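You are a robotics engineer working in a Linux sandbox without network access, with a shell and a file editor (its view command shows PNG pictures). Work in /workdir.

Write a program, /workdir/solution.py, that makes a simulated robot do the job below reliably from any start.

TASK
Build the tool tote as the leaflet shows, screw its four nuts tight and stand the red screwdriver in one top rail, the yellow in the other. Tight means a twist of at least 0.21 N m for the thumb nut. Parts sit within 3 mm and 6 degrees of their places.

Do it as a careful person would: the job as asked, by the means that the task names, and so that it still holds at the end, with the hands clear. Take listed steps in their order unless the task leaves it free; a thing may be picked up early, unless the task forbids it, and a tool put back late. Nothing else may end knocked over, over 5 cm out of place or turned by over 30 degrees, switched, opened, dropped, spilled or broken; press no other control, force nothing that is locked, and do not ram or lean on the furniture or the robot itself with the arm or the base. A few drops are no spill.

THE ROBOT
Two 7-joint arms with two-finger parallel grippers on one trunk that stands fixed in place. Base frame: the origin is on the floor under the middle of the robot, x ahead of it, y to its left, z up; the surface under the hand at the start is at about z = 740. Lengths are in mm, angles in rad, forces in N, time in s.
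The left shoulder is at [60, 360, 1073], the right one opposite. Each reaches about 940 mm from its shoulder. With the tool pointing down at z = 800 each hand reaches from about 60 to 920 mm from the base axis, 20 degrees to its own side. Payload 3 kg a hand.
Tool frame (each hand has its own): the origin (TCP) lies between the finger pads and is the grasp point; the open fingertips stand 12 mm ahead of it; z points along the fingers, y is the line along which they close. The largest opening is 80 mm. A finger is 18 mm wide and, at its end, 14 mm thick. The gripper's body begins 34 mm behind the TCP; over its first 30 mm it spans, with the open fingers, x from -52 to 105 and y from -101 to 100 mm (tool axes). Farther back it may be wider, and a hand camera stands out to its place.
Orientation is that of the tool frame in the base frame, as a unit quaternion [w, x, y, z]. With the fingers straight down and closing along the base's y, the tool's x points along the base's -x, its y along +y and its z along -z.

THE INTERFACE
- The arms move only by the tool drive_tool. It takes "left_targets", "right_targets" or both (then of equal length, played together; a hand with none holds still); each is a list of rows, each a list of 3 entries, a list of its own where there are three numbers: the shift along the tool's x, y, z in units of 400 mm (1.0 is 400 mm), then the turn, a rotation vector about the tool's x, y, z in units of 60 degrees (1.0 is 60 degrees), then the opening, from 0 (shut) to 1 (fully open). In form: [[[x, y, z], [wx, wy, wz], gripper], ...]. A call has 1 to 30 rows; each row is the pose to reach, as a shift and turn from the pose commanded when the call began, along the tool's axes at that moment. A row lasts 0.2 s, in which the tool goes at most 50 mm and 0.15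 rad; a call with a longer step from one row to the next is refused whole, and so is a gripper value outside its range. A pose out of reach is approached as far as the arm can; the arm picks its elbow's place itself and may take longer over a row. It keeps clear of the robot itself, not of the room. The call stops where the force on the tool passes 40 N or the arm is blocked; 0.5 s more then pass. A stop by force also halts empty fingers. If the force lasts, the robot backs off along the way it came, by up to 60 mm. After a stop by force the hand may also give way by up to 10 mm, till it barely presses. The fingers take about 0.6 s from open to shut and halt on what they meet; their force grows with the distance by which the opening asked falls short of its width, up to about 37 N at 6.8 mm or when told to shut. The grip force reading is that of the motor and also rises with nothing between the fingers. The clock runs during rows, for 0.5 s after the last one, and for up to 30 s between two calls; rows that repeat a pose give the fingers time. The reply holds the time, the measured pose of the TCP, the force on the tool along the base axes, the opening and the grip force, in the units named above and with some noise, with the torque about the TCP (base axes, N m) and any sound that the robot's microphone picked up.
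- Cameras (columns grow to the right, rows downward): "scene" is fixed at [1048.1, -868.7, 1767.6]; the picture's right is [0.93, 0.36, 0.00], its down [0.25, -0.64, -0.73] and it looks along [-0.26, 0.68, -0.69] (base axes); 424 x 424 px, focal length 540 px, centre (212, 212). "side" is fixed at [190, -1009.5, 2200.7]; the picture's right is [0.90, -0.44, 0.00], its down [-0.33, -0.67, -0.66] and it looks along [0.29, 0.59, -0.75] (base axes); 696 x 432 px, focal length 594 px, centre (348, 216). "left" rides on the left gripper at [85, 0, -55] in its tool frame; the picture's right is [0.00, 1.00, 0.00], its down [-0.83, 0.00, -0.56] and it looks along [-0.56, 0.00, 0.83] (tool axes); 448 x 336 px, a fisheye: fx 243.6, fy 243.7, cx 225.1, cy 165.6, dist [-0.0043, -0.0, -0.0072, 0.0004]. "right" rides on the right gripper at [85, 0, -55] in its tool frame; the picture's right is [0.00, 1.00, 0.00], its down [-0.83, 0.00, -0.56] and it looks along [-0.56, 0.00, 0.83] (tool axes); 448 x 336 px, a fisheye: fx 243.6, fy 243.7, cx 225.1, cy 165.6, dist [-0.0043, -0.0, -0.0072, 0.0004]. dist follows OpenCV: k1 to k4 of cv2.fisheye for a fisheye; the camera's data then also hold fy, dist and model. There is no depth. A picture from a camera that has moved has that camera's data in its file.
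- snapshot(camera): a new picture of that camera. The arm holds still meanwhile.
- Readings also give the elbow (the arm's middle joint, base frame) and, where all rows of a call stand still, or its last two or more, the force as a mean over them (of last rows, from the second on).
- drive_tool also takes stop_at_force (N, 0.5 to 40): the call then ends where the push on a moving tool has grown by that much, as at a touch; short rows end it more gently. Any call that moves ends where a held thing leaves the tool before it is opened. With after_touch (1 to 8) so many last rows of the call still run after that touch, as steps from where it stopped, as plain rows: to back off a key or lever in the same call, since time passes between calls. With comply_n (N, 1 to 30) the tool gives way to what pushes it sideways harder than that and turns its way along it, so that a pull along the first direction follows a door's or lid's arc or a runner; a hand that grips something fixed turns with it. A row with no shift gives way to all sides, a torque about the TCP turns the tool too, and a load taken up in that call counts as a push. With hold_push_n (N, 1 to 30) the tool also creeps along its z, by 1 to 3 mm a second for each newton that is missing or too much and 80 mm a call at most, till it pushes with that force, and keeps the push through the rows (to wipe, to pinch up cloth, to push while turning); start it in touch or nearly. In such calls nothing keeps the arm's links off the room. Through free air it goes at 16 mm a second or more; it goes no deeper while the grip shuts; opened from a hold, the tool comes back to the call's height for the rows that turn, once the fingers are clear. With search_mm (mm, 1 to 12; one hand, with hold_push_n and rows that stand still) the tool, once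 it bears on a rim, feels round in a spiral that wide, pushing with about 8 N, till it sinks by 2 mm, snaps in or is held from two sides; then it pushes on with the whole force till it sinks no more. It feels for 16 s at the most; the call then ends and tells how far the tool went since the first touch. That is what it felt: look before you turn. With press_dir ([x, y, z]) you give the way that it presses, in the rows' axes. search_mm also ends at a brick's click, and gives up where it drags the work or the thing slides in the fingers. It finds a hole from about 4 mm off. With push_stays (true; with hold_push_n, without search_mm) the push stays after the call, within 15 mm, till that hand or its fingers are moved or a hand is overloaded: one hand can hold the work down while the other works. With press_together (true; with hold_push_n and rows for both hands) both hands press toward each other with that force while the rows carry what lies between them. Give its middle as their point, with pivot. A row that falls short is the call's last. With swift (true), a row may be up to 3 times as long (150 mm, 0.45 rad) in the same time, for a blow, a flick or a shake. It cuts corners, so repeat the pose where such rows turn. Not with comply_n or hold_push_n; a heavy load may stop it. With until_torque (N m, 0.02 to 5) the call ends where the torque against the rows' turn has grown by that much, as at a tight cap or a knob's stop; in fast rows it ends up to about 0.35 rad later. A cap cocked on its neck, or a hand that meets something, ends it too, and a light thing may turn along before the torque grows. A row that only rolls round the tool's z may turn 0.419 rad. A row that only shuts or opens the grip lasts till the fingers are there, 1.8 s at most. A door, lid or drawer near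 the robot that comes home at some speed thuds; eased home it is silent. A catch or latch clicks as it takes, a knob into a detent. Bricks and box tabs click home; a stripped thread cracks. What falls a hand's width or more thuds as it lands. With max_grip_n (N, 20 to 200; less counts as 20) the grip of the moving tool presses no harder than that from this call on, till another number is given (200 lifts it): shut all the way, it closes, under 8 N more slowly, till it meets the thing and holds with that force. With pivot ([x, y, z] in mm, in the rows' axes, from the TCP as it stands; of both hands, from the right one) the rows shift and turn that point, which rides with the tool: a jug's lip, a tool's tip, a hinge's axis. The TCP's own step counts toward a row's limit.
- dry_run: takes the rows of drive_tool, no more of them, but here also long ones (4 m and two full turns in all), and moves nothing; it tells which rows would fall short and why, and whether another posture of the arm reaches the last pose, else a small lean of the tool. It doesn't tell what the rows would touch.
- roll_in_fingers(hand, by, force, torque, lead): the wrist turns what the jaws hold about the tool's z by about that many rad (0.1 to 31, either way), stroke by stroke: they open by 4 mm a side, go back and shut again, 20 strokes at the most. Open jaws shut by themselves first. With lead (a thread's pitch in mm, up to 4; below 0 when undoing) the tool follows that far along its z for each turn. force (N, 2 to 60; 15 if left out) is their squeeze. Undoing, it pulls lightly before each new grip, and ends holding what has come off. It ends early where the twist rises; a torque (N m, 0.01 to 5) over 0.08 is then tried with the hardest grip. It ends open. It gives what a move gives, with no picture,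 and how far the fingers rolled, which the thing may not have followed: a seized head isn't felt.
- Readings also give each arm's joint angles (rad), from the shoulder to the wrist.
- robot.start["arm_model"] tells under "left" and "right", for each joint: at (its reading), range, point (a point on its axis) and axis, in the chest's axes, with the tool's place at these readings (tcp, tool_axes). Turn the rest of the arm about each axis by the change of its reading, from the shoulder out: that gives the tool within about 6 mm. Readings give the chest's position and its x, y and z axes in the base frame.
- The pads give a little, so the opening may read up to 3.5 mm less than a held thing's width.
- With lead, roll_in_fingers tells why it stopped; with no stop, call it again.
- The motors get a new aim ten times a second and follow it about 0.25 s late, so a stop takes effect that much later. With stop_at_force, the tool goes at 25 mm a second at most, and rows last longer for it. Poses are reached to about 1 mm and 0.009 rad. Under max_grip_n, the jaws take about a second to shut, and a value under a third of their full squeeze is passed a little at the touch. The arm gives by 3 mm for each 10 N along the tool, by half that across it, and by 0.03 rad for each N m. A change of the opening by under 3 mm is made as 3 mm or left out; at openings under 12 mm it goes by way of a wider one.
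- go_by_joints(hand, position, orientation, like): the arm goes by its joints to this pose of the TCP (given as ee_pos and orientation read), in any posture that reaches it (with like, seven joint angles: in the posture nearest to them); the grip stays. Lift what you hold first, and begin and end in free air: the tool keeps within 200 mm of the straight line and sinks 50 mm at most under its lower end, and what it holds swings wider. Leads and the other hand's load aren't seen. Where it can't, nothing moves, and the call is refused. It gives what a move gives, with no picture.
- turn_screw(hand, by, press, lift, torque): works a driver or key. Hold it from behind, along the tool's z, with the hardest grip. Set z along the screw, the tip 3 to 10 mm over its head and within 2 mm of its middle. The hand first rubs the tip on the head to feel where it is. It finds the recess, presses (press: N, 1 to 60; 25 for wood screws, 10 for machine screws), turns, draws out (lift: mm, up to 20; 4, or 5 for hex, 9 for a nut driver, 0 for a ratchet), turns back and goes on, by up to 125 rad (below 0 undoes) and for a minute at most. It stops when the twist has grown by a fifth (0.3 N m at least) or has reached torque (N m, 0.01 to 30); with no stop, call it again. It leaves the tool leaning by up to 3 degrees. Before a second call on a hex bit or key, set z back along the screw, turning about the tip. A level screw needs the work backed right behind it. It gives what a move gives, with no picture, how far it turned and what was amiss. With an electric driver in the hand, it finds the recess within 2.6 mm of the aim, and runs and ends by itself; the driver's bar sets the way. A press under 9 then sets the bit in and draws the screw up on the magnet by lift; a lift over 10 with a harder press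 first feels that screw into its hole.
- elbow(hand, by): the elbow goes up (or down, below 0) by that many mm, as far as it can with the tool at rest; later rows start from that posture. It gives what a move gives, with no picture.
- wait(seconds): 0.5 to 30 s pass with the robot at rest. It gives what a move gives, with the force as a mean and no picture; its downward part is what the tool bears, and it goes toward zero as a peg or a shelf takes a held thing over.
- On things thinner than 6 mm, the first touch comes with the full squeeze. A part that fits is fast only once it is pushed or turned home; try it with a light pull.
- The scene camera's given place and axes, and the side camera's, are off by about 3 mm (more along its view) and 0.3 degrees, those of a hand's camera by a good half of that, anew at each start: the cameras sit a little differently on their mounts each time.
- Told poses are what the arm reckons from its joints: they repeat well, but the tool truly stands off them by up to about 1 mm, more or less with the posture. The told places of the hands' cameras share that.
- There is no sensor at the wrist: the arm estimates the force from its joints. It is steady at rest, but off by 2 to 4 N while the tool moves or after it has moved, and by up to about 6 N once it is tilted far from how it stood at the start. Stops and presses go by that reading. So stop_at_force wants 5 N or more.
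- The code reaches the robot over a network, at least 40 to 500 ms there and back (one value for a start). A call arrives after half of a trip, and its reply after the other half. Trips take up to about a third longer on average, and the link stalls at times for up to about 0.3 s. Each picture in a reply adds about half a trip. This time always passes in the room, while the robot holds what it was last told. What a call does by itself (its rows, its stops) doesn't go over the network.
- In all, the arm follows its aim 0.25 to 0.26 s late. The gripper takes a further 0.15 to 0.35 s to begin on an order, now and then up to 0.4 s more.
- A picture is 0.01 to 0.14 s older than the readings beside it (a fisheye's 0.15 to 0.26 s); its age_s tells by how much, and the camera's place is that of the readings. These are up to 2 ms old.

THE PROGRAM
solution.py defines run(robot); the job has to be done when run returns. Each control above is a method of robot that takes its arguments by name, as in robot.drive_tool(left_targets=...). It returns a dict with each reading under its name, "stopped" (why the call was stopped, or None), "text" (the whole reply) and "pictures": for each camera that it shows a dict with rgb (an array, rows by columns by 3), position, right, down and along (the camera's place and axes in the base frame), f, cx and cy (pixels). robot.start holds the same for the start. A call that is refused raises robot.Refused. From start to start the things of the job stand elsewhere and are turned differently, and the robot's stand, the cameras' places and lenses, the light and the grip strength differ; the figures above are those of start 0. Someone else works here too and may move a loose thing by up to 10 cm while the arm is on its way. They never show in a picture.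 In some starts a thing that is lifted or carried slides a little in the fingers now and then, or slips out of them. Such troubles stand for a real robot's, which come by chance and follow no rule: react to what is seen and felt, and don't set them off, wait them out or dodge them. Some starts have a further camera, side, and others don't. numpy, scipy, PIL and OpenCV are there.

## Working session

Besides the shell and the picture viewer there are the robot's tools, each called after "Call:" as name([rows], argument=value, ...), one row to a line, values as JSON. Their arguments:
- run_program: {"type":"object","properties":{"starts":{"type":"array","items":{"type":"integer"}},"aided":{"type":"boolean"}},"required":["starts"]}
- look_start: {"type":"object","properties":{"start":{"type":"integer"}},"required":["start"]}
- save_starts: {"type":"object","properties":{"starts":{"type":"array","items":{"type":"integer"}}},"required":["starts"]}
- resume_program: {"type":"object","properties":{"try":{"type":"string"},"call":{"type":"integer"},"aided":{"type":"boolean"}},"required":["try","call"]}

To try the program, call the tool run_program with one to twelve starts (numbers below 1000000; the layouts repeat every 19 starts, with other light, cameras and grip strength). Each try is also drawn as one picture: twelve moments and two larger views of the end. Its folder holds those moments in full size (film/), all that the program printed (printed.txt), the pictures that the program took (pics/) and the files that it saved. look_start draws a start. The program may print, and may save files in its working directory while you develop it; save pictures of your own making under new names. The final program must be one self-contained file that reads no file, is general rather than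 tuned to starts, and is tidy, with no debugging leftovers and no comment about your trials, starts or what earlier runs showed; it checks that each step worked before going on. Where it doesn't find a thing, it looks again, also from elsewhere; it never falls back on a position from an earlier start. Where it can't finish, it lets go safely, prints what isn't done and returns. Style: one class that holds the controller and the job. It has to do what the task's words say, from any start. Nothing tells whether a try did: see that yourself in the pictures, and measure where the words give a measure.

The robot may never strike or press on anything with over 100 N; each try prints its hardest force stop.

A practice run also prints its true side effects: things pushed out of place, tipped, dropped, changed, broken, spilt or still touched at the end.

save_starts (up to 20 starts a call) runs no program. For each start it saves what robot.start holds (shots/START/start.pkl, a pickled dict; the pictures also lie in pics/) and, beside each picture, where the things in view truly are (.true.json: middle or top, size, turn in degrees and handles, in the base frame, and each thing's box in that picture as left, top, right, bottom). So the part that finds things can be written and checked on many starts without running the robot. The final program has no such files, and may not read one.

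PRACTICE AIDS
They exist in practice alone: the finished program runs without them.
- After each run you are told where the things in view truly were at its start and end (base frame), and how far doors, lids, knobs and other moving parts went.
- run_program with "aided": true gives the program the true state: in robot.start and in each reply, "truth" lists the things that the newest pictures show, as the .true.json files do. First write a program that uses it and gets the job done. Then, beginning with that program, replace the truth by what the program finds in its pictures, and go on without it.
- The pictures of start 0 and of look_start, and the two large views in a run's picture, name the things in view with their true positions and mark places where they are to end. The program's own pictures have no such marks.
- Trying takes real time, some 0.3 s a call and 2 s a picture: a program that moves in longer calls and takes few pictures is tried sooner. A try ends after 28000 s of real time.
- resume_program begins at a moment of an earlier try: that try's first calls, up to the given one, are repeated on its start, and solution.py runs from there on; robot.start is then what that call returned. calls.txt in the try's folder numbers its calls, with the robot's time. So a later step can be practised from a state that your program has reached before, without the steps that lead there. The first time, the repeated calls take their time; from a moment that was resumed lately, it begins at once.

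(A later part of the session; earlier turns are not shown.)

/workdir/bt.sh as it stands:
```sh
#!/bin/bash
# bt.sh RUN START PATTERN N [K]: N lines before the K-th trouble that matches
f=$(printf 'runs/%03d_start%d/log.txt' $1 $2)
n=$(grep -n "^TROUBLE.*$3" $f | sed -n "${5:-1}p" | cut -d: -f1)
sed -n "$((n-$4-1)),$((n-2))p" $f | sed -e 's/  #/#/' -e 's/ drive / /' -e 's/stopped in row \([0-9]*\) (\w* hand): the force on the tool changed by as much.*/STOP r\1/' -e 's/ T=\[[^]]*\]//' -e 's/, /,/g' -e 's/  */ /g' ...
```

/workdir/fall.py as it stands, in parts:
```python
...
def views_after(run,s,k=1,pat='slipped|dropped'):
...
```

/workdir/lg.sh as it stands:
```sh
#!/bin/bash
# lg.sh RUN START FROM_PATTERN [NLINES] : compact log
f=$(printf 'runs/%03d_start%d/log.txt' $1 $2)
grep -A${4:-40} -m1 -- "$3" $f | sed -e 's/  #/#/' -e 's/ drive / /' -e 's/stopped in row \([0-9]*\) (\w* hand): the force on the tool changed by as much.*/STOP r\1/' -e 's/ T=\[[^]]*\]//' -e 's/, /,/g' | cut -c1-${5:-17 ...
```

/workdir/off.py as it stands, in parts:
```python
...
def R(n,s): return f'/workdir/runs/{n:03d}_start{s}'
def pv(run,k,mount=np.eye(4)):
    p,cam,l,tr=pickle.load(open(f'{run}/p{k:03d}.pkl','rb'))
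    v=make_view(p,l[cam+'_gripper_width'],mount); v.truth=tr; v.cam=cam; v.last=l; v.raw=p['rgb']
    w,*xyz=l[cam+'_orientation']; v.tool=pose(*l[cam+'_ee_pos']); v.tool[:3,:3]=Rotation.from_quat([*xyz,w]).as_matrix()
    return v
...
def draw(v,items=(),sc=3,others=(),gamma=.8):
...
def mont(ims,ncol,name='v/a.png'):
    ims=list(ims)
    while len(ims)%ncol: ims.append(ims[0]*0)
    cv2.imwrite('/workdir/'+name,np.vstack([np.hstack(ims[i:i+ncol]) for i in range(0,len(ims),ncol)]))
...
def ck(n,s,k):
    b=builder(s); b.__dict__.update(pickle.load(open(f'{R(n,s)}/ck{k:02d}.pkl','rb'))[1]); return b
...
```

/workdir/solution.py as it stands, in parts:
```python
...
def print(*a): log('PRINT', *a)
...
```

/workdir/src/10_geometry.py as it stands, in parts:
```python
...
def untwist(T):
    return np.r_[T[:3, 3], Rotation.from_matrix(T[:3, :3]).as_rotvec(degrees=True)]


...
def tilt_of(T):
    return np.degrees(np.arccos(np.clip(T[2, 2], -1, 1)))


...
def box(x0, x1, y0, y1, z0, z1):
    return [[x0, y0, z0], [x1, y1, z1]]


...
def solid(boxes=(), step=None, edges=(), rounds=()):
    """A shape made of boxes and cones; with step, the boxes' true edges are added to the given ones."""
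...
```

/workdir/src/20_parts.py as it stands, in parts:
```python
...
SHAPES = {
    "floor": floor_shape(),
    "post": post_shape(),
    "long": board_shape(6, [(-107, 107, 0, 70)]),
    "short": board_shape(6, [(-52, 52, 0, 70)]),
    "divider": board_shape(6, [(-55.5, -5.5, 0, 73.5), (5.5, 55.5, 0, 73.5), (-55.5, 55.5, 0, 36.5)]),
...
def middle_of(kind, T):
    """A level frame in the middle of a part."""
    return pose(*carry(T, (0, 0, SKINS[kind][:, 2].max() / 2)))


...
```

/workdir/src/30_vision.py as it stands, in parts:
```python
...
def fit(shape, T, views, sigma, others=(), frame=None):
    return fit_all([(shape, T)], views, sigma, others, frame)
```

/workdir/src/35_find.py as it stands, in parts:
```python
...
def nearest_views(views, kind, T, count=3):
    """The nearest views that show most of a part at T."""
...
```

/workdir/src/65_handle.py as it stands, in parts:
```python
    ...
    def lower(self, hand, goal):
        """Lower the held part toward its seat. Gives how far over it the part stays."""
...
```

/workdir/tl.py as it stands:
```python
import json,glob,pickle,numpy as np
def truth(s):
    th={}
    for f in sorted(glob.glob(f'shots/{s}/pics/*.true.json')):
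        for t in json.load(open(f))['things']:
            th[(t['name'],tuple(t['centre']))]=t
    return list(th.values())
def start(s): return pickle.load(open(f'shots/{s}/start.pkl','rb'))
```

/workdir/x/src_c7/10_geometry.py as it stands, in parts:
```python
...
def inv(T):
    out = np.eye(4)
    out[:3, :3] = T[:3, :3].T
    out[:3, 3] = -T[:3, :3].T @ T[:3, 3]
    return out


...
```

View /workdir/v/a.png

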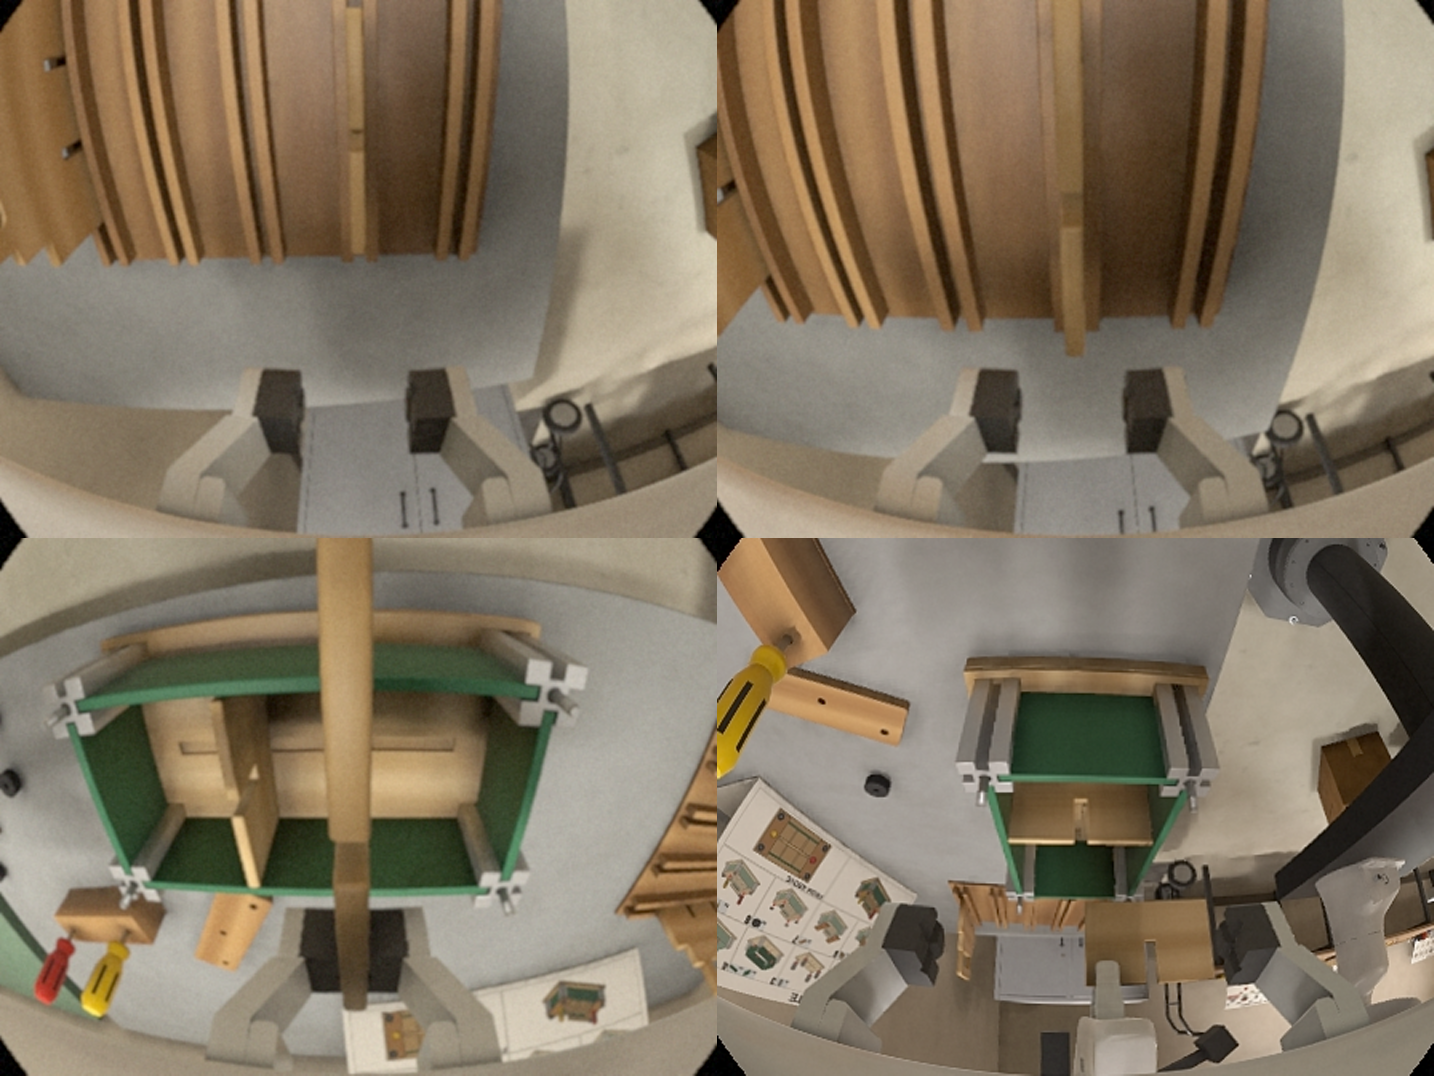

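```bash
cd /workdir && ./lg.sh 23 6 "== ck19" 125 | cut -c1-130 | grep -v "^#.* t=" | tail -45 | head -42; echo; ./lg.sh 23 2 "== ck15" 60 | cut -c1-130 | grep -v "^#.* t=" | head -30
```

```text
#693 pic 244 right
#695 pic 245 right
#697 pic 246 right
tote again [ 0.15  0.01  0.    0.   -0.   -0.01] 0.6
seated divider [ 0.87  1.65  3.86 -3.94  0.13  0.18] 0.3
seated divider [ 1.04 -1.84  5.66 -2.01  4.32 -0.12] 0.32
find handle [0.22,0.18,0.12]
board divider 0.38 0.98
board divider 0.68 1.0
board handle 0.66 0.95
find rail [0.91,0.7]
find nut [0.95,0.99,0.74,0.86]
find red [0.12]
find yellow [0.11,0.04]
#700 pic 247 left
#702 pic 248 left
close divider [(array([620.,230.,777.]),180,0.73),(array([620.,230.,777.]),180,0.74),(array([620.,229.,777.]),0,0.82),(array([620.
== ck20 call 702 t=1495.2 built 8 cpu 214
#705 pic 249 left
rack [-0.11  0.08  0.06 -0.01 -0.02  0.05] 0.86 [0.23 0.12 0.27 0.09 0.09 0.1 ]
sight divider [-0.08 -0.09  0.11 -0.16 -0.03  0.06] 0.86 [0.2  0.13 0.25 0.13 0.09 0.08]
#707 pic 250 left
rack [-0.24 -0.12  0.17 -0.   -0.01 -0.27] 0.69 [0.24 0.12 0.22 0.09 0.09 0.09]
sight divider [-0.18 -0.13  0.26  0.16  0.02 -0.29] 0.68 [0.2  0.22 0.2  0.19 0.09 0.09]
elbow 85.96396320651614 -43.466827040447065
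#715 pic 251 left
tote left [ 0.5   0.39  0.57  0.12 -0.09 -0.15] 0.59 [0.06 0.07 0.08 0.05 0.07 0.03]
#716 pic 252 right
tote right [-0.13 -0.9  -0.64 -0.14  0.05  0.04] 0.71 [0.23 0.1  0.16 0.08 0.06 0.04]
held divider [-0.04  0.56 -1.06 -0.02 -0.3   0.03] 0.7 [0.14 0.1  0.12 0.13 0.13 0.2 ]
miss 1.36 25.2
#721 pic 253 left
tote left [-0.16 -0.01 -0.24 -0.05 -0.02 -0.02] 0.6 [0.05 0.06 0.07 0.04 0.06 0.03]
#722 pic 254 right
tote right [ 0.1  -0.78 -0.49 -0.07  0.06  0.1 ] 0.71 [0.23 0.12 0.16 0.08 0.06 0.05]
held divider [-0.1   0.09  0.31 -0.05  0.24 -0.15] 0.68 [0.13 0.08 0.12 0.13 0.14 0.17]
miss 0.74 -0.4
height0 divider 11.1
height divider 0 11.1
#730 pic 255 left
tote left [ 0.18 -0.18  0.46 -0.19  0.03  0.02] 0.51 [0.08 0.06 0.07 0.05 0.06 0.04]
#731 pic 256 right

== ck15 call 454 t=990.8 built 8 cpu 91
#457 pic 151 left
rack [0.53 0.07 0.16 0.11 0.01 0.15] 0.74 [0.23 0.11 0.21 0.06 0.07 0.06]
sight divider [ 0.56  0.51  0.16 -0.59  0.    0.28] 0.74 [0.23 0.26 0.26 0.23 0.09 0.1 ]
#459 pic 152 left
rack [ 0.07  0.92  0.05  0.   -0.04  0.07] 0.72 [0.26 0.11 0.21 0.07 0.09 0.06]
sight divider [-0.01  1.    0.16  1.04 -0.07  0.12] 0.66 [0.24 0.27 0.22 0.22 0.09 0.11]
#467 pic 153 left
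tote left [-0.74  0.79  0.57  0.21 -0.18  0.16] 0.73 [0.06 0.07 0.08 0.04 0.06 0.03]
#468 pic 154 right
tote right [-0.34 -0.63 -1.02  0.09  0.11 -0.24] 0.7 [0.16 0.1  0.11 0.07 0.05 0.03]
held divider [ 0.87  0.47 -1.02  0.3   0.44 -0.06] 0.79 [0.11 0.09 0.1  0.16 0.12 0.2 ]
miss 1.17 24.8
#471 pic 155 left
tote left [ 0.05 -0.18  0.03  0.02 -0.06  0.06] 0.71 [0.06 0.06 0.07 0.04 0.05 0.03]
#472 pic 156 right
tote right [-0.36 -0.54 -0.84  0.02  0.24 -0.32] 0.74 [0.16 0.1  0.14 0.07 0.06 0.04]
held divider [-0.24 -0.48  0.3  -0.07 -0.04  0.01] 0.78 [0.11 0.1  0.11 0.15 0.12 0.21]
miss 0.52 -0.0
height divider 0 75.8
#476 pic 157 left
tote left [-0.17  0.1  -0.01  0.   -0.01 -0.05] 0.7 [0.06 0.06 0.07 0.04 0.05 0.03]
#477 pic 158 right
tote right [-0.11 -0.71 -0.67  0.06  0.25 -0.22] 0.76 [0.16 0.1  0.14 0.07 0.06 0.04]
held divider [ 0.18 -0.05 -0.14 -0.11 -0.31  0.05] 0.8 [0.1  0.09 0.1  0.15 0.11 0.2 ]
miss 0.53 -0.2
height0 divider 11.1
height divider 1 11.0
#482 pic 159 left
tote left [ 0.61  0.18 -0.58 -0.26 -0.11  0.1 ] 0.61 [0.08 0.06 0.07 0.04 0.06 0.04]
```

```bash
cd /workdir && cat > t.py <<'E'
from off import *
ims=[draw(pv(R(23,6),k),sc=1.6) for k in (247,255)]+[draw(pv(R(23,2),k),sc=1.6) for k in (155,159)]
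mont(ims,2)
E
python t.py
```

```text
(no output)
```

View /workdir/v/a.png

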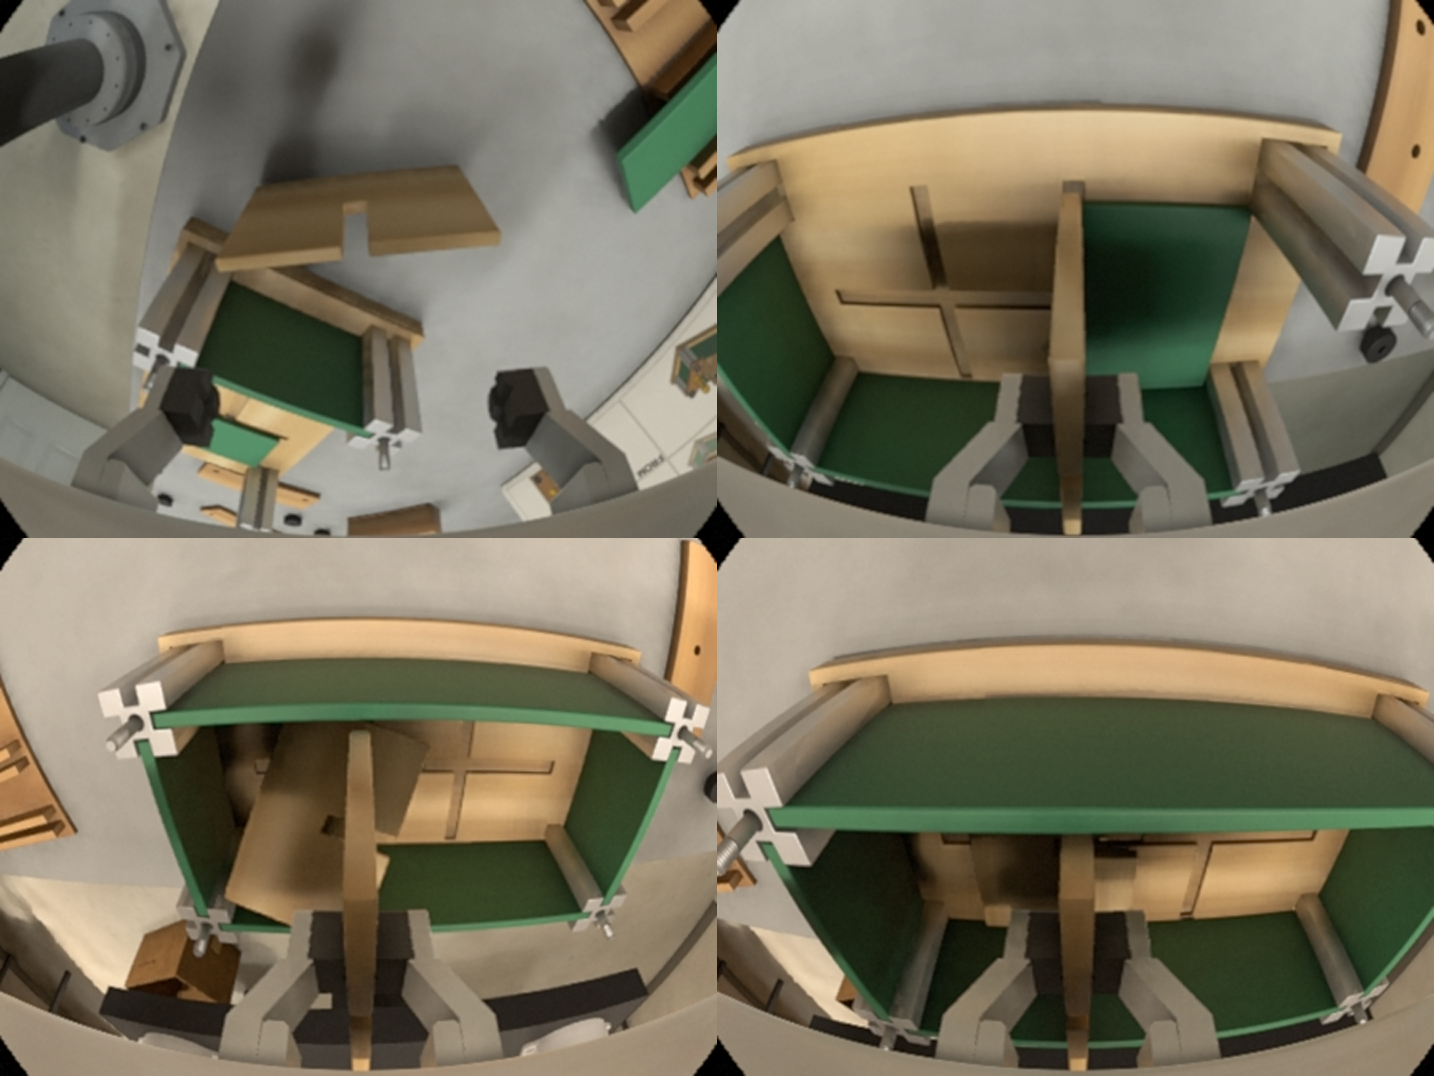

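```bash
cd /workdir && grep -n "^== ck\|^seated\|^TROUBLE\|^close\|^height" runs/023_start6/log.txt | sed -n 18,62p | cut -c1-190; echo; ./lg.sh 23 2 "== ck13" 150 | cut -c1-200 | grep "^close\|^TROUB\|^sight\|^==" | head
```

```text
265:== ck7 call 187 t=393.7 built 3 cpu 40
291:height post 0 1.0
296:seated post [-0.13 -0.69 -0.66 -0.95 -0.21  0.16] 0.85
297:== ck8 call 207 t=431.0 built 4 cpu 41
314:TROUBLE a short board was dropped at row 18 of 24 _build>step>put_in>bring_over>travel>_drop_drive
355:seated short [ 0.33  1.17 -4.52 -3.1   0.75 -0.18] 0.23
356:seated short [-0.18 -0.18  1.48  0.52 -0.19  0.09] 0.31
374:close short [(array([555., -24., 814.]), 89, 0.32), (array([554., -35., 813.]), 94, 0.37)]
381:close short [(array([614.,  -2., 802.]), 5, 0.34), (array([614.,   2., 803.]), 5, 0.3)]
386:close short [(array([592., -66., 817.]), 87, 0.41), (array([592., -66., 817.]), 87, 0.4)]
422:seated short [-0.66  0.03  2.38 -0.41  1.19 -0.21] 0.24
423:seated short [ 0.18  0.21 -0.3  -0.6  -0.05 -0.36] 0.42
436:== ck9 call 305 t=629.3 built 5 cpu 76
469:height short 0 0.5
476:seated short [ 0.26  0.04 -0.35  0.42  0.4  -0.07] 0.67
477:== ck10 call 329 t=684.1 built 6 cpu 77
493:TROUBLE a long board was dropped at row 15 of 23 _build>step>put_in>bring_over>travel>_drop_drive
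531:seated long [ 0.99 -1.21 10.54  0.4  -1.31  0.09] 0.25
532:seated long [ 0.    1.26 -5.09 -3.35 -0.15  0.18] 0.21
548:close long [(array([574.,  58., 798.]), 80, 0.8), (array([574.,  58., 798.]), 79, 0.79)]
549:== ck11 call 381 t=805.8 built 6 cpu 103
561:== ck12 call 390 t=824.3 built 6 cpu 103
584:== ck13 call 407 t=859.3 built 6 cpu 104
612:height long 0 1.2
619:seated long [-0.    0.17 -1.03  0.99 -0.11  0.01] 0.65
620:== ck14 call 426 t=889.5 built 7 cpu 105
637:== ck15 call 438 t=917.2 built 7 cpu 105
652:TROUBLE a long board was dropped at row 7 of 30 _build>step>put_in>bring_over>travel>_drop_drive
689:seated long [ 0.01  1.47 -2.63 -3.71 -0.85 -0.28] 0.24
705:close long [(array([792., 408., 778.]), 66, 0.51), (array([792., 408., 777.]), 67, 0.0)]
706:== ck16 call 488 t=1026.0 built 7 cpu 129
717:TROUBLE the fingers did not close on a long board _build>step><genexpr>>rescue>pick>take_hold
757:seated long [ 0.01  1.3   0.03 -4.58 -1.07  0.18] 0.23
773:close long [(array([691., 475., 797.]), 14, 0.31), (array([698., 475., 782.]), 21, 0.0)]
778:close long [(array([752., 410., 809.]), 16, 0.3), (array([755., 410., 804.]), 12, 0.37)]
783:close long [(array([749., 474., 819.]), 16, 0.34), (array([747., 473., 824.]), 14, 0.47)]
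784:== ck17 call 547 t=1161.0 built 7 cpu 155
795:TROUBLE the fingers did not close on a long board _build>step><genexpr>>rescue>pick>take_hold
833:seated long [-0.03  1.41  0.63 -4.19 -1.24  0.  ] 0.25
849:close long [(array([754., 417., 809.]), 12, 0.33), (array([761., 412., 813.]), 24, 0.36)]
854:close long [(array([698., 495., 795.]), 14, 0.35), (array([698., 495., 793.]), 14, 0.38)]
859:close long [(array([748., 486., 825.]), 18, 0.32), (array([749., 485., 824.]), 15, 0.47)]
860:== ck18 call 604 t=1290.4 built 7 cpu 179
871:TROUBLE the fingers did not close on a long board _build>step><genexpr>>rescue>pick>take_hold
872:TROUBLE GIVING UP long

== ck13 call 353 t=739.9 built 8 cpu 39
sight divider [-0.57  0.53  0.22  0.57  0.    0.38] 0.68 [0.25 0.36 0.27 0.3  0.1  0.12]
sight divider [ 0.33  0.18  0.45 -0.54  0.   -0.19] 0.83 [0.24 0.25 0.21 0.21 0.09 0.1 ]
TROUBLE a divider was dropped at row 11 of 19 _build>step>put_in>bring_over>travel>_drop_drive
close divider [(array([673.,-73.,817.]),100,0.38),(array([674.,-73.,817.]),107,0.42),(array([672.,-71.,815.]),79,0.3),(array([673.,-73.,817.]),78,0.37)]
== ck14 call 404 t=866.3 built 8 cpu 64
sight divider [ 0.64  0.45 -2.91 -0.71 -0.02  4.64] 0.76 [0.21 1.08 0.69 0.96 0.14 0.36]
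sight divider [-0.32  0.53  0.39  0.07  0.16 -0.52] 0.59 [0.21 0.93 0.69 0.87 0.11 0.27]
TROUBLE a divider that had fallen was drawn into the open _build>step><genexpr>>rescue>slide
close divider [(array([566.,-75.,816.]),165,0.39),(array([566.,-78.,816.]),166,0.42),(array([567.,-71.,815.]),15,0.36),(array([574.,-71.,815.]),3,0.0)]
```

```bash
cd /workdir && for a in "12 7" "6 16" "3 13" "13 16" "7 18" "10 19"; do set -- $a; echo "### $1"; ./bt.sh 23 $1 "did not close" 13 | grep -v "^rack\|^find\|^==" | cut -c1-175; done
```

```text
### 12
#275 pic 92 right
close short [(array([ 935.,-586., 776.]),24,0.31),(array([ 930.,-580., 780.]),29,0.45)]
#276 t=604.4 r [16] p=[861.0,-524.0,877.1] F=[1.8,1.0,-1.0] w=27.8 g=0.1 
#277 t=606.0 elbow r [300] p=[861.0,-524.1,877.1] F=[1.1,1.4,-1.6] w=27.8 g=0.1 right hand out of reach,approached as far as the arm can: row 1
elbow 82.62283498326809 -65.57068515786341
#278 pic 93 right
sight short [ 0.8 0.06 -0.21 -0.34 0.17 -0.09] 0.66 [1.78 0.34 0.59 0.11 0.42 0.25]
#279 t=608.5 r [5] p=[901.3,-549.8,833.9] F=[0.9,1.0,-2.1] w=27.8 g=0.0 
#280 pic 94 right
sight short [ 0.1 0.11 -0.03 -0.83 -0.41 0.11] 0.54 [0.97 0.28 0.49 0.12 0.48 0.28]
#281 t=610.3 r [1] p=[913.4,-556.3,822.3] F=[1.3,1.5,-1.5] w=27.8 g=0.1 
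#282 t=613.6 r [12,np.int64(8)] p=[931.2,-567.3,803.4] F=[3.1,2.1,-1.5] w=27.8 g=0.0 
### 6
#487 t=1026.0 l [17] p=[796.7,414.3,919.7] F=[0.8,2.3,-0.9] w=80.0 g=0.2 
#488 pic 162 left
close long [(array([792.,408.,778.]),66,0.51),(array([792.,408.,777.]),67,0.0)]
#489 t=1031.5 l [20] p=[740.2,355.9,934.6] F=[0.1,1.3,0.7] w=80.0 g=0.0 
#490 t=1034.3 l [10] p=[720.9,337.1,889.6] F=[-0.8,1.7,0.6] w=80.0 g=0.1 
#491 pic 163 left
sight long [-0.45 -0.41 0.97 -0.02 -0.23 0.53] 0.53 [0.44 1.04 0.5 0.75 0.98 0.56]
#492 t=1036.6 l [5] p=[746.4,325.8,828.7] F=[2.2,1.6,0.3] w=80.0 g=0.0 
#493 pic 164 left
sight long [ 0.14 -1.79 1.3 0. 0.01 1.45] 0.55 [0.31 0.76 0.31 0.45 0.93 0.33]
#494 t=1038.0 l [1] p=[755.6,322.6,810.9] F=[1.7,1.8,0.1] w=80.0 g=0.1 
#495 t=1041.2 l [12,np.int64(8)] p=[766.5,319.2,784.9] F=[0.5,2.0,1.0] w=80.0 g=0.0 
### 3
#398 t=640.3 r [14] p=[431.3,-479.5,1050.8] F=[1.9,-0.8,-0.1] w=79.7 g=0.2 
#399 t=644.1 l [16] p=[653.4,305.8,920.9] F=[1.2,-0.2,-1.5] w=28.1 g=0.1 
#400 pic 125 left
sight divider [-1.02 1.52 0. -4.08 0.01 -0.39] 0.52 [0.31 0.25 0.28 0.23 0.1 0.12]
#401 t=646.0 l [5] p=[655.6,306.6,855.7] F=[0.4,0.1,-1.9] w=28.1 g=0.2 
#402 pic 126 left
sight divider [2.01 1.67 0.09 0.41 0.02 0.16] 0.53 [0.3 0.27 0.24 0.21 0.1 0.14]
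#403 t=647.0 l [1] p=[657.4,304.9,839.6] F=[-0.3,0.1,-0.2] w=28.1 g=0.0 
#404 t=650.0 l [12,np.int64(8)] p=[656.7,304.8,811.0] F=[0.6,0.3,-1.0] w=28.1 g=0.0 
### 13
#495 t=982.1 r [19] p=[641.8,-15.9,933.7] F=[-0.2,-1.0,1.0] w=27.6 g=0.1 
#496 pic 169 right
sight divider [ 3.03 1.46 -0.37 -0.06 -0.34 -0.29] 0.53 [0.6 0.55 0.65 0.89 0.51 0.3 ]
#497 t=984.4 r [5] p=[640.4,-21.8,868.9] F=[-0.9,-1.2,0.5] w=27.6 g=0.0 
#498 pic 170 right
sight divider [-1.56 0.5 0.55 -0.22 1.54 -0.34] 0.38 [0.71 0.6 0.57 0.89 0.43 0.33]
#499 t=985.9 r [1] p=[639.5,-23.6,852.7] F=[-1.3,-0.5,0.3] w=27.6 g=0.0 
#500 t=989.2 r [12,np.int64(8)] p=[641.1,-25.2,823.9] F=[-0.5,-0.2,-0.5] w=27.6 g=0.0 
### 7
#652 t=1260.8 l [16] p=[753.7,364.3,939.7] F=[2.9,2.3,-0.8] w=79.9 g=0.0 
#653 pic 226 left
close handle [(array([745.,356.,829.]),164,0.36),(array([745.,350.,834.]),163,0.36),(array([746.,358.,826.]),16,0.36),(array([747.,354.,826.]),15,0.35
#654 t=1266.4 l [20] p=[695.7,339.9,985.2] F=[3.0,3.1,-2.3] w=61.0 g=0.0 
#655 t=1267.6 l [2] p=[696.2,339.6,985.1] F=[3.4,3.2,-1.4] w=61.0 g=0.0 
#656 pic 227 left
sight handle [ 3.16 -5.4 0.61 -1.21 0.35 0.27] 0.3 [0.6 1.89 0.69 0.92 0.34 0.5 ]
#657 t=1269.8 l [5] p=[717.2,329.0,925.4] F=[2.2,4.0,-0.5] w=61.0 g=0.1 
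#658 pic 228 left
sight handle [-0.25 -2.07 -0.2 -1.81 0.42 0.25] 0.39 [0.3 0.74 0.48 0.66 0.19 0.22]
#659 t=1271.3 l [1] p=[726.1,327.0,910.4] F=[1.7,3.2,-1.1] w=61.0 g=0.0 
#660 t=1274.5 l [12,np.int64(8)] p=[734.3,323.6,884.2] F=[1.8,1.6,0.1] w=61.0 g=0.1 
### 10
#612 pic 212 right
close divider [(array([689.,-71.,795.]),97,0.41),(array([689.,-72.,795.]),97,0.39),(array([688.,-72.,794.]),84,0.5),(array([689.,-74.,792.]),87,0.43)]
#613 t=1050.1 r [19] p=[428.6,-479.0,1049.6] F=[-1.3,0.3,-0.9] w=79.8 g=0.2 
#614 t=1054.7 l [20] p=[641.6,15.3,913.8] F=[0.3,-1.4,1.5] w=28.0 g=0.0 
#615 t=1055.5 l [1] p=[641.5,15.4,913.8] F=[0.3,-1.3,1.6] w=28.0 g=0.0 
#616 pic 213 left
sight divider [-0.36 1. -1.01 0.17 0.13 -0.45] 0.73 [0.29 0.69 0.69 0.93 0.1 0.41]
#617 t=1057.2 l [5] p=[661.6,-22.1,863.5] F=[-0.2,-0.3,2.0] w=28.0 g=0.1 
#618 pic 214 left
sight divider [ 0.17 -0.59 -0.57 -0.12 0.18 -0.15] 0.56 [0.78 0.59 0.66 0.83 0.73 0.38]
#619 t=1058.1 l [1] p=[665.6,-32.3,850.6] F=[1.3,-0.8,1.9] w=28.0 g=0.1 
#620 t=1061.0 l [12,np.int64(8)] p=[674.2,-47.7,828.6] F=[0.8,-1.0,2.0] w=28.0 g=0.1 
```

```bash
cd /workdir && for a in "12 283" "6 496" "3 405" "13 501" "7 661" "10 621"; do set -- $a; grep "^  #$2 " runs/023_start$1/log.txt | cut -c1-140; done; cat > t.py <<'E'
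from off import *
ims=[]
for s,k,kk,kind in ((12,94,7,'short'),(6,164,16,'long'),(3,126,13,'divider'),(13,170,16,'divider'),(7,228,18,'handle'),(10,214,19,'divider')):
    b=ck(23,s,kk); v=pv(R(23,s),k,b.mount[pv(R(23,s),k).cam])
    ps=[p for p in b.loose if p.kind==kind]
    print(s,[(middle_of(kind,p.pose)[:3,3].round(),round(tilt_of(p.pose))) for p in ps],[(t['name'],np.round(t['centre']),np.round(t['size'])) for t in v.truth if kind[:4] in t['name'].lower() or (kind in('short','long') and 'board' in t['name'].lower() and abs(t['centre'][2]-793)>1)][:4])
    ims.append(draw(v,[(SHAPES[kind],p.pose) for p in ps],sc=1.4))
mont(ims,2)
E
python t.py | cut -c1-420
```

```text
  #283 t=615.5 drive r [2] p=[931.2, -567.1, 803.5] F=[3.1, 2.2, -1.5] T=[-0.48, 0.21, -0.16] w=0.0 g=32.3 
  #496 t=1043.0 drive l [2] p=[766.7, 319.1, 784.4] F=[1.6, 1.6, -0.8] T=[-0.26, 0.12, 0.05] w=6.2 g=29.8 
  #405 t=651.4 drive l [2] p=[656.7, 304.8, 811.1] F=[0.6, 0.4, -0.9] T=[0.12, -0.02, 0.17] w=0.0 g=33.5 
  #501 t=990.8 drive r [2] p=[641.0, -25.3, 823.9] F=[-0.4, -0.5, -0.4] T=[-0.21, -0.04, 0.29] w=0.0 g=29.9 
  #661 t=1276.4 drive l [2] p=[734.3, 323.6, 883.9] F=[2.0, 2.9, -1.5] T=[-0.21, 0.24, 0.07] w=0.0 g=30.1 
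  #621 t=1062.4 drive l [2] p=[671.8, -48.2, 828.5] F=[-5.9, -1.2, 3.4] T=[0.1, 0.43, 0.31] w=9.8 g=35.3 
12 [(array([627., 490., 781.]), 0), (array([ 930., -580.,  780.]), 29)] [('long side board', array([742., 401., 781.]), array([214.,   6.,  70.])), ('short end board', array([639., 308., 772.]), array([104.,   6.,  70.])), ('long side board', array([804., 392., 781.]), array([214.,   6.,  70.])), ('short end board', array([628., 489., 781.]), array([104.,   6.,  70.]))]
6 [(array([792., 408., 778.]), 66)] [('long side board', array([558.,  31., 793.]), array([214.,   6.,  70.])), ('short end board', array([610., -37., 761.]), array([104.,   6.,  70.])), ('long side board', array([796., 405., 773.]), array([214.,   6.,  70.])), ('handle board', array([847., 473., 820.]), array([180.,   9., 148.]))]
3 [(array([659., 435., 783.]), 0), (array([649., 285., 783.]), 4)] [('notched divider', array([688., 189., 755.]), array([111.,   6.,  74.])), ('notched divider', array([661., 434., 783.]), array([111.,   6.,  74.]))]
13 [(array([665., -17., 796.]), 3), (array([659., 415., 783.]), 0)] [('notched divider', array([620., 207., 761.]), array([111.,   6.,  74.])), ('notched divider', array([660., 415., 783.]), array([111.,   6.,  74.]))]
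7 [(array([758., 301., 825.]), 21)] [('handle board', array([731.,  35., 798.]), array([180.,   9., 148.]))]
10 [(array([695., 536., 783.]), 0), (array([688., -72., 794.]), 84)] [('notched divider', array([615., -12., 761.]), array([111.,   6.,  74.])), ('notched divider', array([694., 537., 783.]), array([111.,   6.,  74.]))]
```

View /workdir/v/a.png

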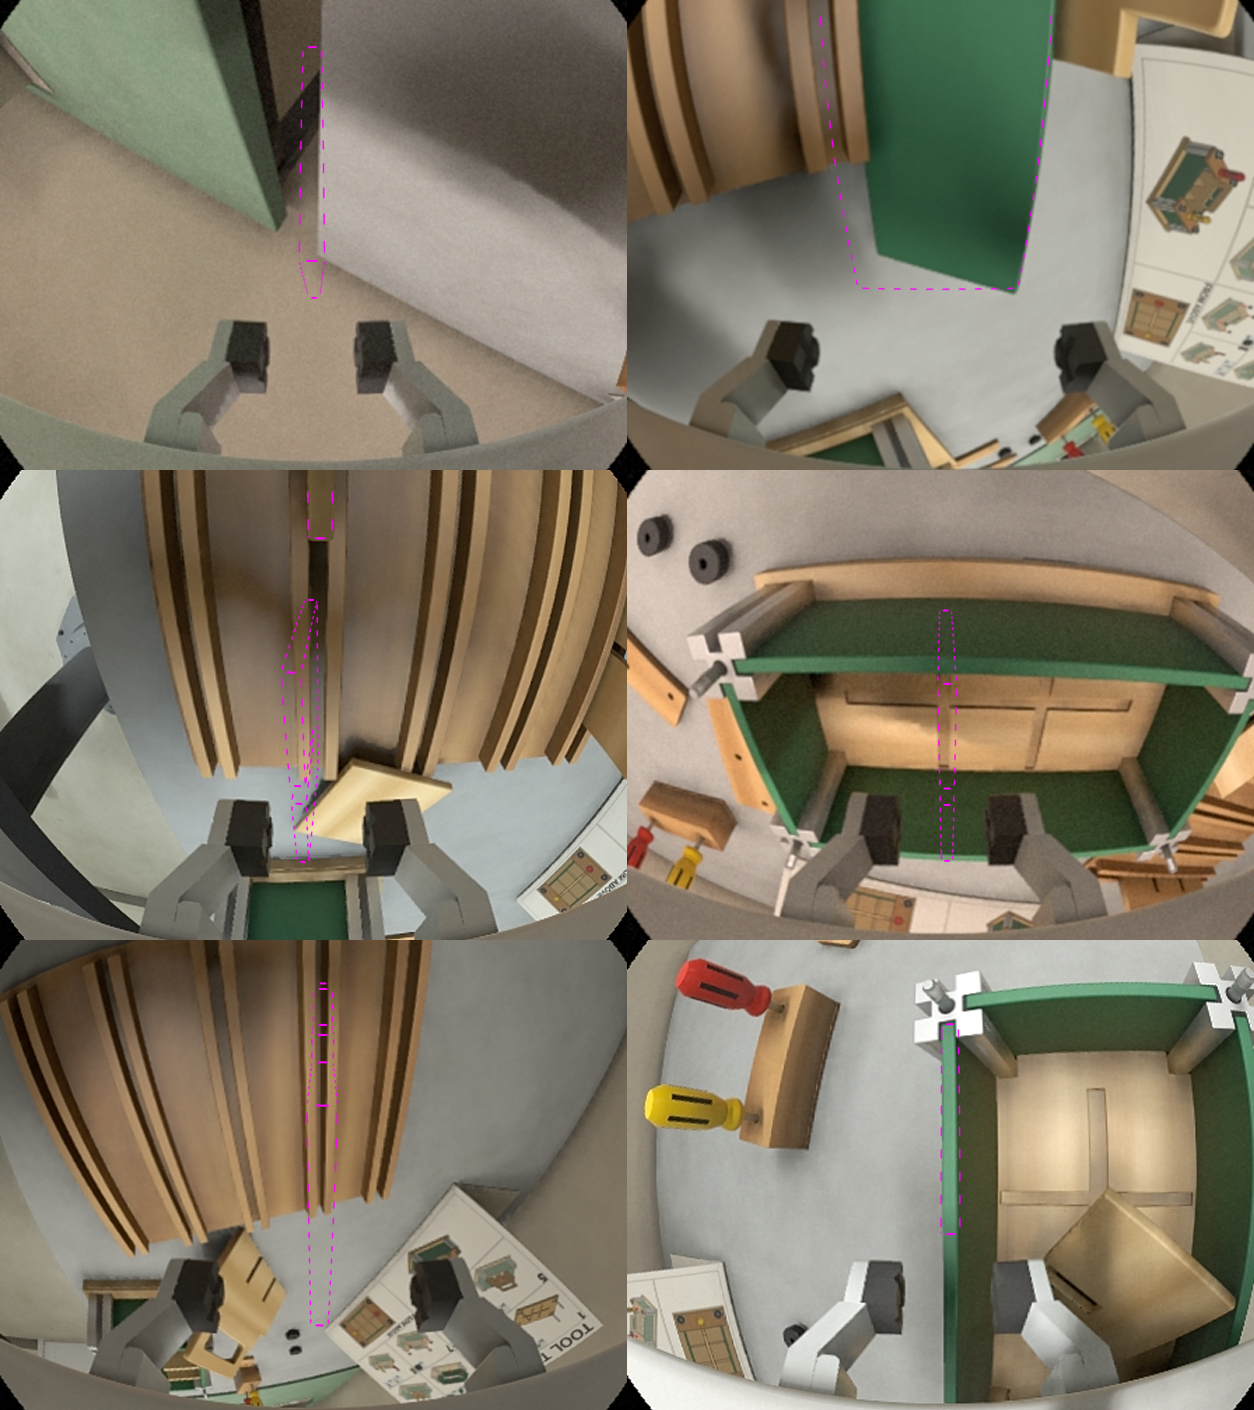

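```bash
cd /workdir && cat fall.py && grep -c "dropped\|slipped" runs/0{15,16,17,18,19,20,21,22,23}_start*/log.txt 2>/dev/null | grep -v ":0" | tr '\n' ' '; python - <<'E'
from off import *
v=pv(R(23,3),126); print(v.truth[0])
E
```

```text
# fall.py RUN START K : offline search for the part lost at the K-th slip
from off import *
import re
def views_after(run,s,k=1,pat='slipped|dropped'):
    L=open(R(run,s)+'/log.txt').read().split('\n'); idx=[i for i,l in enumerate(L) if l.startswith('TROUBLE') and re.search(pat,l)][k-1]
    c=[int(l.split()[1][2:]) for l in L[:idx] if l.startswith('== ck')][-1]
    pics=[]
    for l in L[idx:]:
        if l.startswith(('find','seated')): break
        m=re.match(r'  #\d+ pic (\d+) (\w+)',l)
        if m: pics.append((int(m.group(1)),m.group(2)))
    sus=[l for l in L[:idx] if ' p=[' in l][-1]; sus=np.array(eval(re.search(r' p=(\[.*?\])',sus).group(1)))
    kind=[k for k in KINDS if KINDS[k].name in L[idx]][0]
    b=ck(run,s,c); b.held={h:None for h in HANDS}; b.floor=upright(b.floor)
    vs=[pv(R(run,s),k,b.mount[h]) for k,h in pics]
    for v,(k,h) in zip(vs,pics): v.by=h
    return b,vs,kind,sus
def case(run,s,k=1):
    b,vs,kind,sus=views_after(run,s,k); b.find_tote(vs); area=[(c-220,c+220) for c in sus[:2]]
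    b.look_closely=lambda v,k,T:(T,1); out=[]
    def ff(v,kind,area):
        t=time.time(); f=b.fallen_poses(v,kind,area); out.append((kind,f)); print(run,s,k,kind,'%.0fs'%(time.time()-t),[(middle_of(kind,T)[:3,3].round().astype(int).tolist(),round(tilt_of(alike(kind,T)[0])),round(float(q),2)) for T,q in f[:1]+[x for x in f if apart(middle_of(kind,x[0]),middle_of(kind,f[0][0]))>25][:2]],flush=True)
    b.find_fallen=ff; b.recognise(vs,area)
    if not out: print(run,s,k,kind,'nothing missing'); return None
    kind,f=out[0]; v=nearest_views(vs,kind,f[0][0],1) or vs
    return draw(v[0],[(SHAPES[kind],f[0][0])],1.2)
if __name__=='__main__':
    ims=[i for i in (case(*map(int,a.split(','))) for a in sys.argv[1:]) if i is not None]
    mont(ims,3,'v/f%s.png'%sys.argv[1].replace(',','_'))
runs/015_start11/log.txt:2 runs/015_start15/log.txt:2 runs/020_start39/log.txt:2 runs/020_start41/log.txt:2 runs/020_start48/log.txt:4 runs/020_start54/log.txt:2 runs/021_start45/log.txt:4 runs/021_start47/log.txt:2 runs/021_start52/log.txt:2 runs/021_start54/log.txt:2 runs/022_start39/log.txt:2 runs/022_start47/log.txt:4 runs/022_start58/log.txt:4 runs/022_start60/log.txt:4 runs/023_start0/log.txt:2 runs/023_start10/log.txt:5 runs/023_start12/log.txt:1 runs/023_start13/log.txt:4 runs/023_start16/log.txt:3 runs/023_start2/log.txt:3 runs/023_start3/log.txt:3 runs/023_start6/log.txt:4 runs/023_start7/log.txt:4 runs/023_start9/log.txt:1 {'name': 'tote floor', 'centre': [639.0, -38.0, 793.0], 'size': [274.0, 164.0, 107.0], 'yaw': 93.0, 'tilt': 0, 'foot_top_z': [740.0, 847.0]}
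```

```bash
cd /workdir && cat > t.py <<'E'
from off import *
from fall import views_after
def rack(p):
    a,ah,t,h,L,W,base=p
    bx=[box(-L,L,-W,W,0,base)]
    for y in (-126,-63,0,63,126):
        g=ah if y==126 else a
        bx+=[box(-L,L,y+g,y+g+t,0,h),box(-L,L,y-g-t,y-g,0,h)]
    return solid(bx,12)
b,vs,kind,sus=views_after(23,7,4)
rk=[p for p in b.stands if p.kind=='rack'][0].pose
vv=nearest_views(vs,'rack',rk,6)+[pv(R(23,7),k,b.mount['left']) for k in (227,228)]
p=np.array([4,5.5,8,22,136,145,6.])
def ev(p,T): return fit(rack(p),T,vv,(1,1,.5,.1,.1,.3))
T,q,_=fit(rack(p),rk,vv,(3,3,.5,.1,.1,1)); print(q,untwist(inv(rk)@T))
for it in range(2):
  for i,ds in ((2,(-2,-1,1,2)),(0,(-.5,.5,1)),(1,(-.5,.5,1)),(3,(-2,-1,1,2)),(4,(-2,-1,1,2)),(5,(-4,-2,2,4)),(6,(-1,1))):
    for d in ds:
        pp=p.copy(); pp[i]+=d; T2,q2,_=ev(pp,T)
        if q2>q: best=(pp,T2,q2); p,T,q=best
  print(p,q,untwist(inv(rk)@T))
mont([draw(v,[(rack(p),T)],sc=1.6) for v in (vv[0],vv[1],vv[3],vv[-2])],2)
E
time python t.py
```

```text
0.728952944278717 [ 0.67  0.38  0.85 -0.11 -0.08 -0.2 ]
[  4.5   5.5   7.   23.  135.  147.    6. ] 0.7846052050590515 [ 0.    0.32 -0.43 -0.01 -0.06 -0.22]
[  4.5   5.5   7.   23.  135.  149.    6. ] 0.7870854735374451 [ 0.05  0.38 -0.51  0.02 -0.04 -0.21]
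real	0m33.003s
user	0m50.783s
sys	0m4.661s
```

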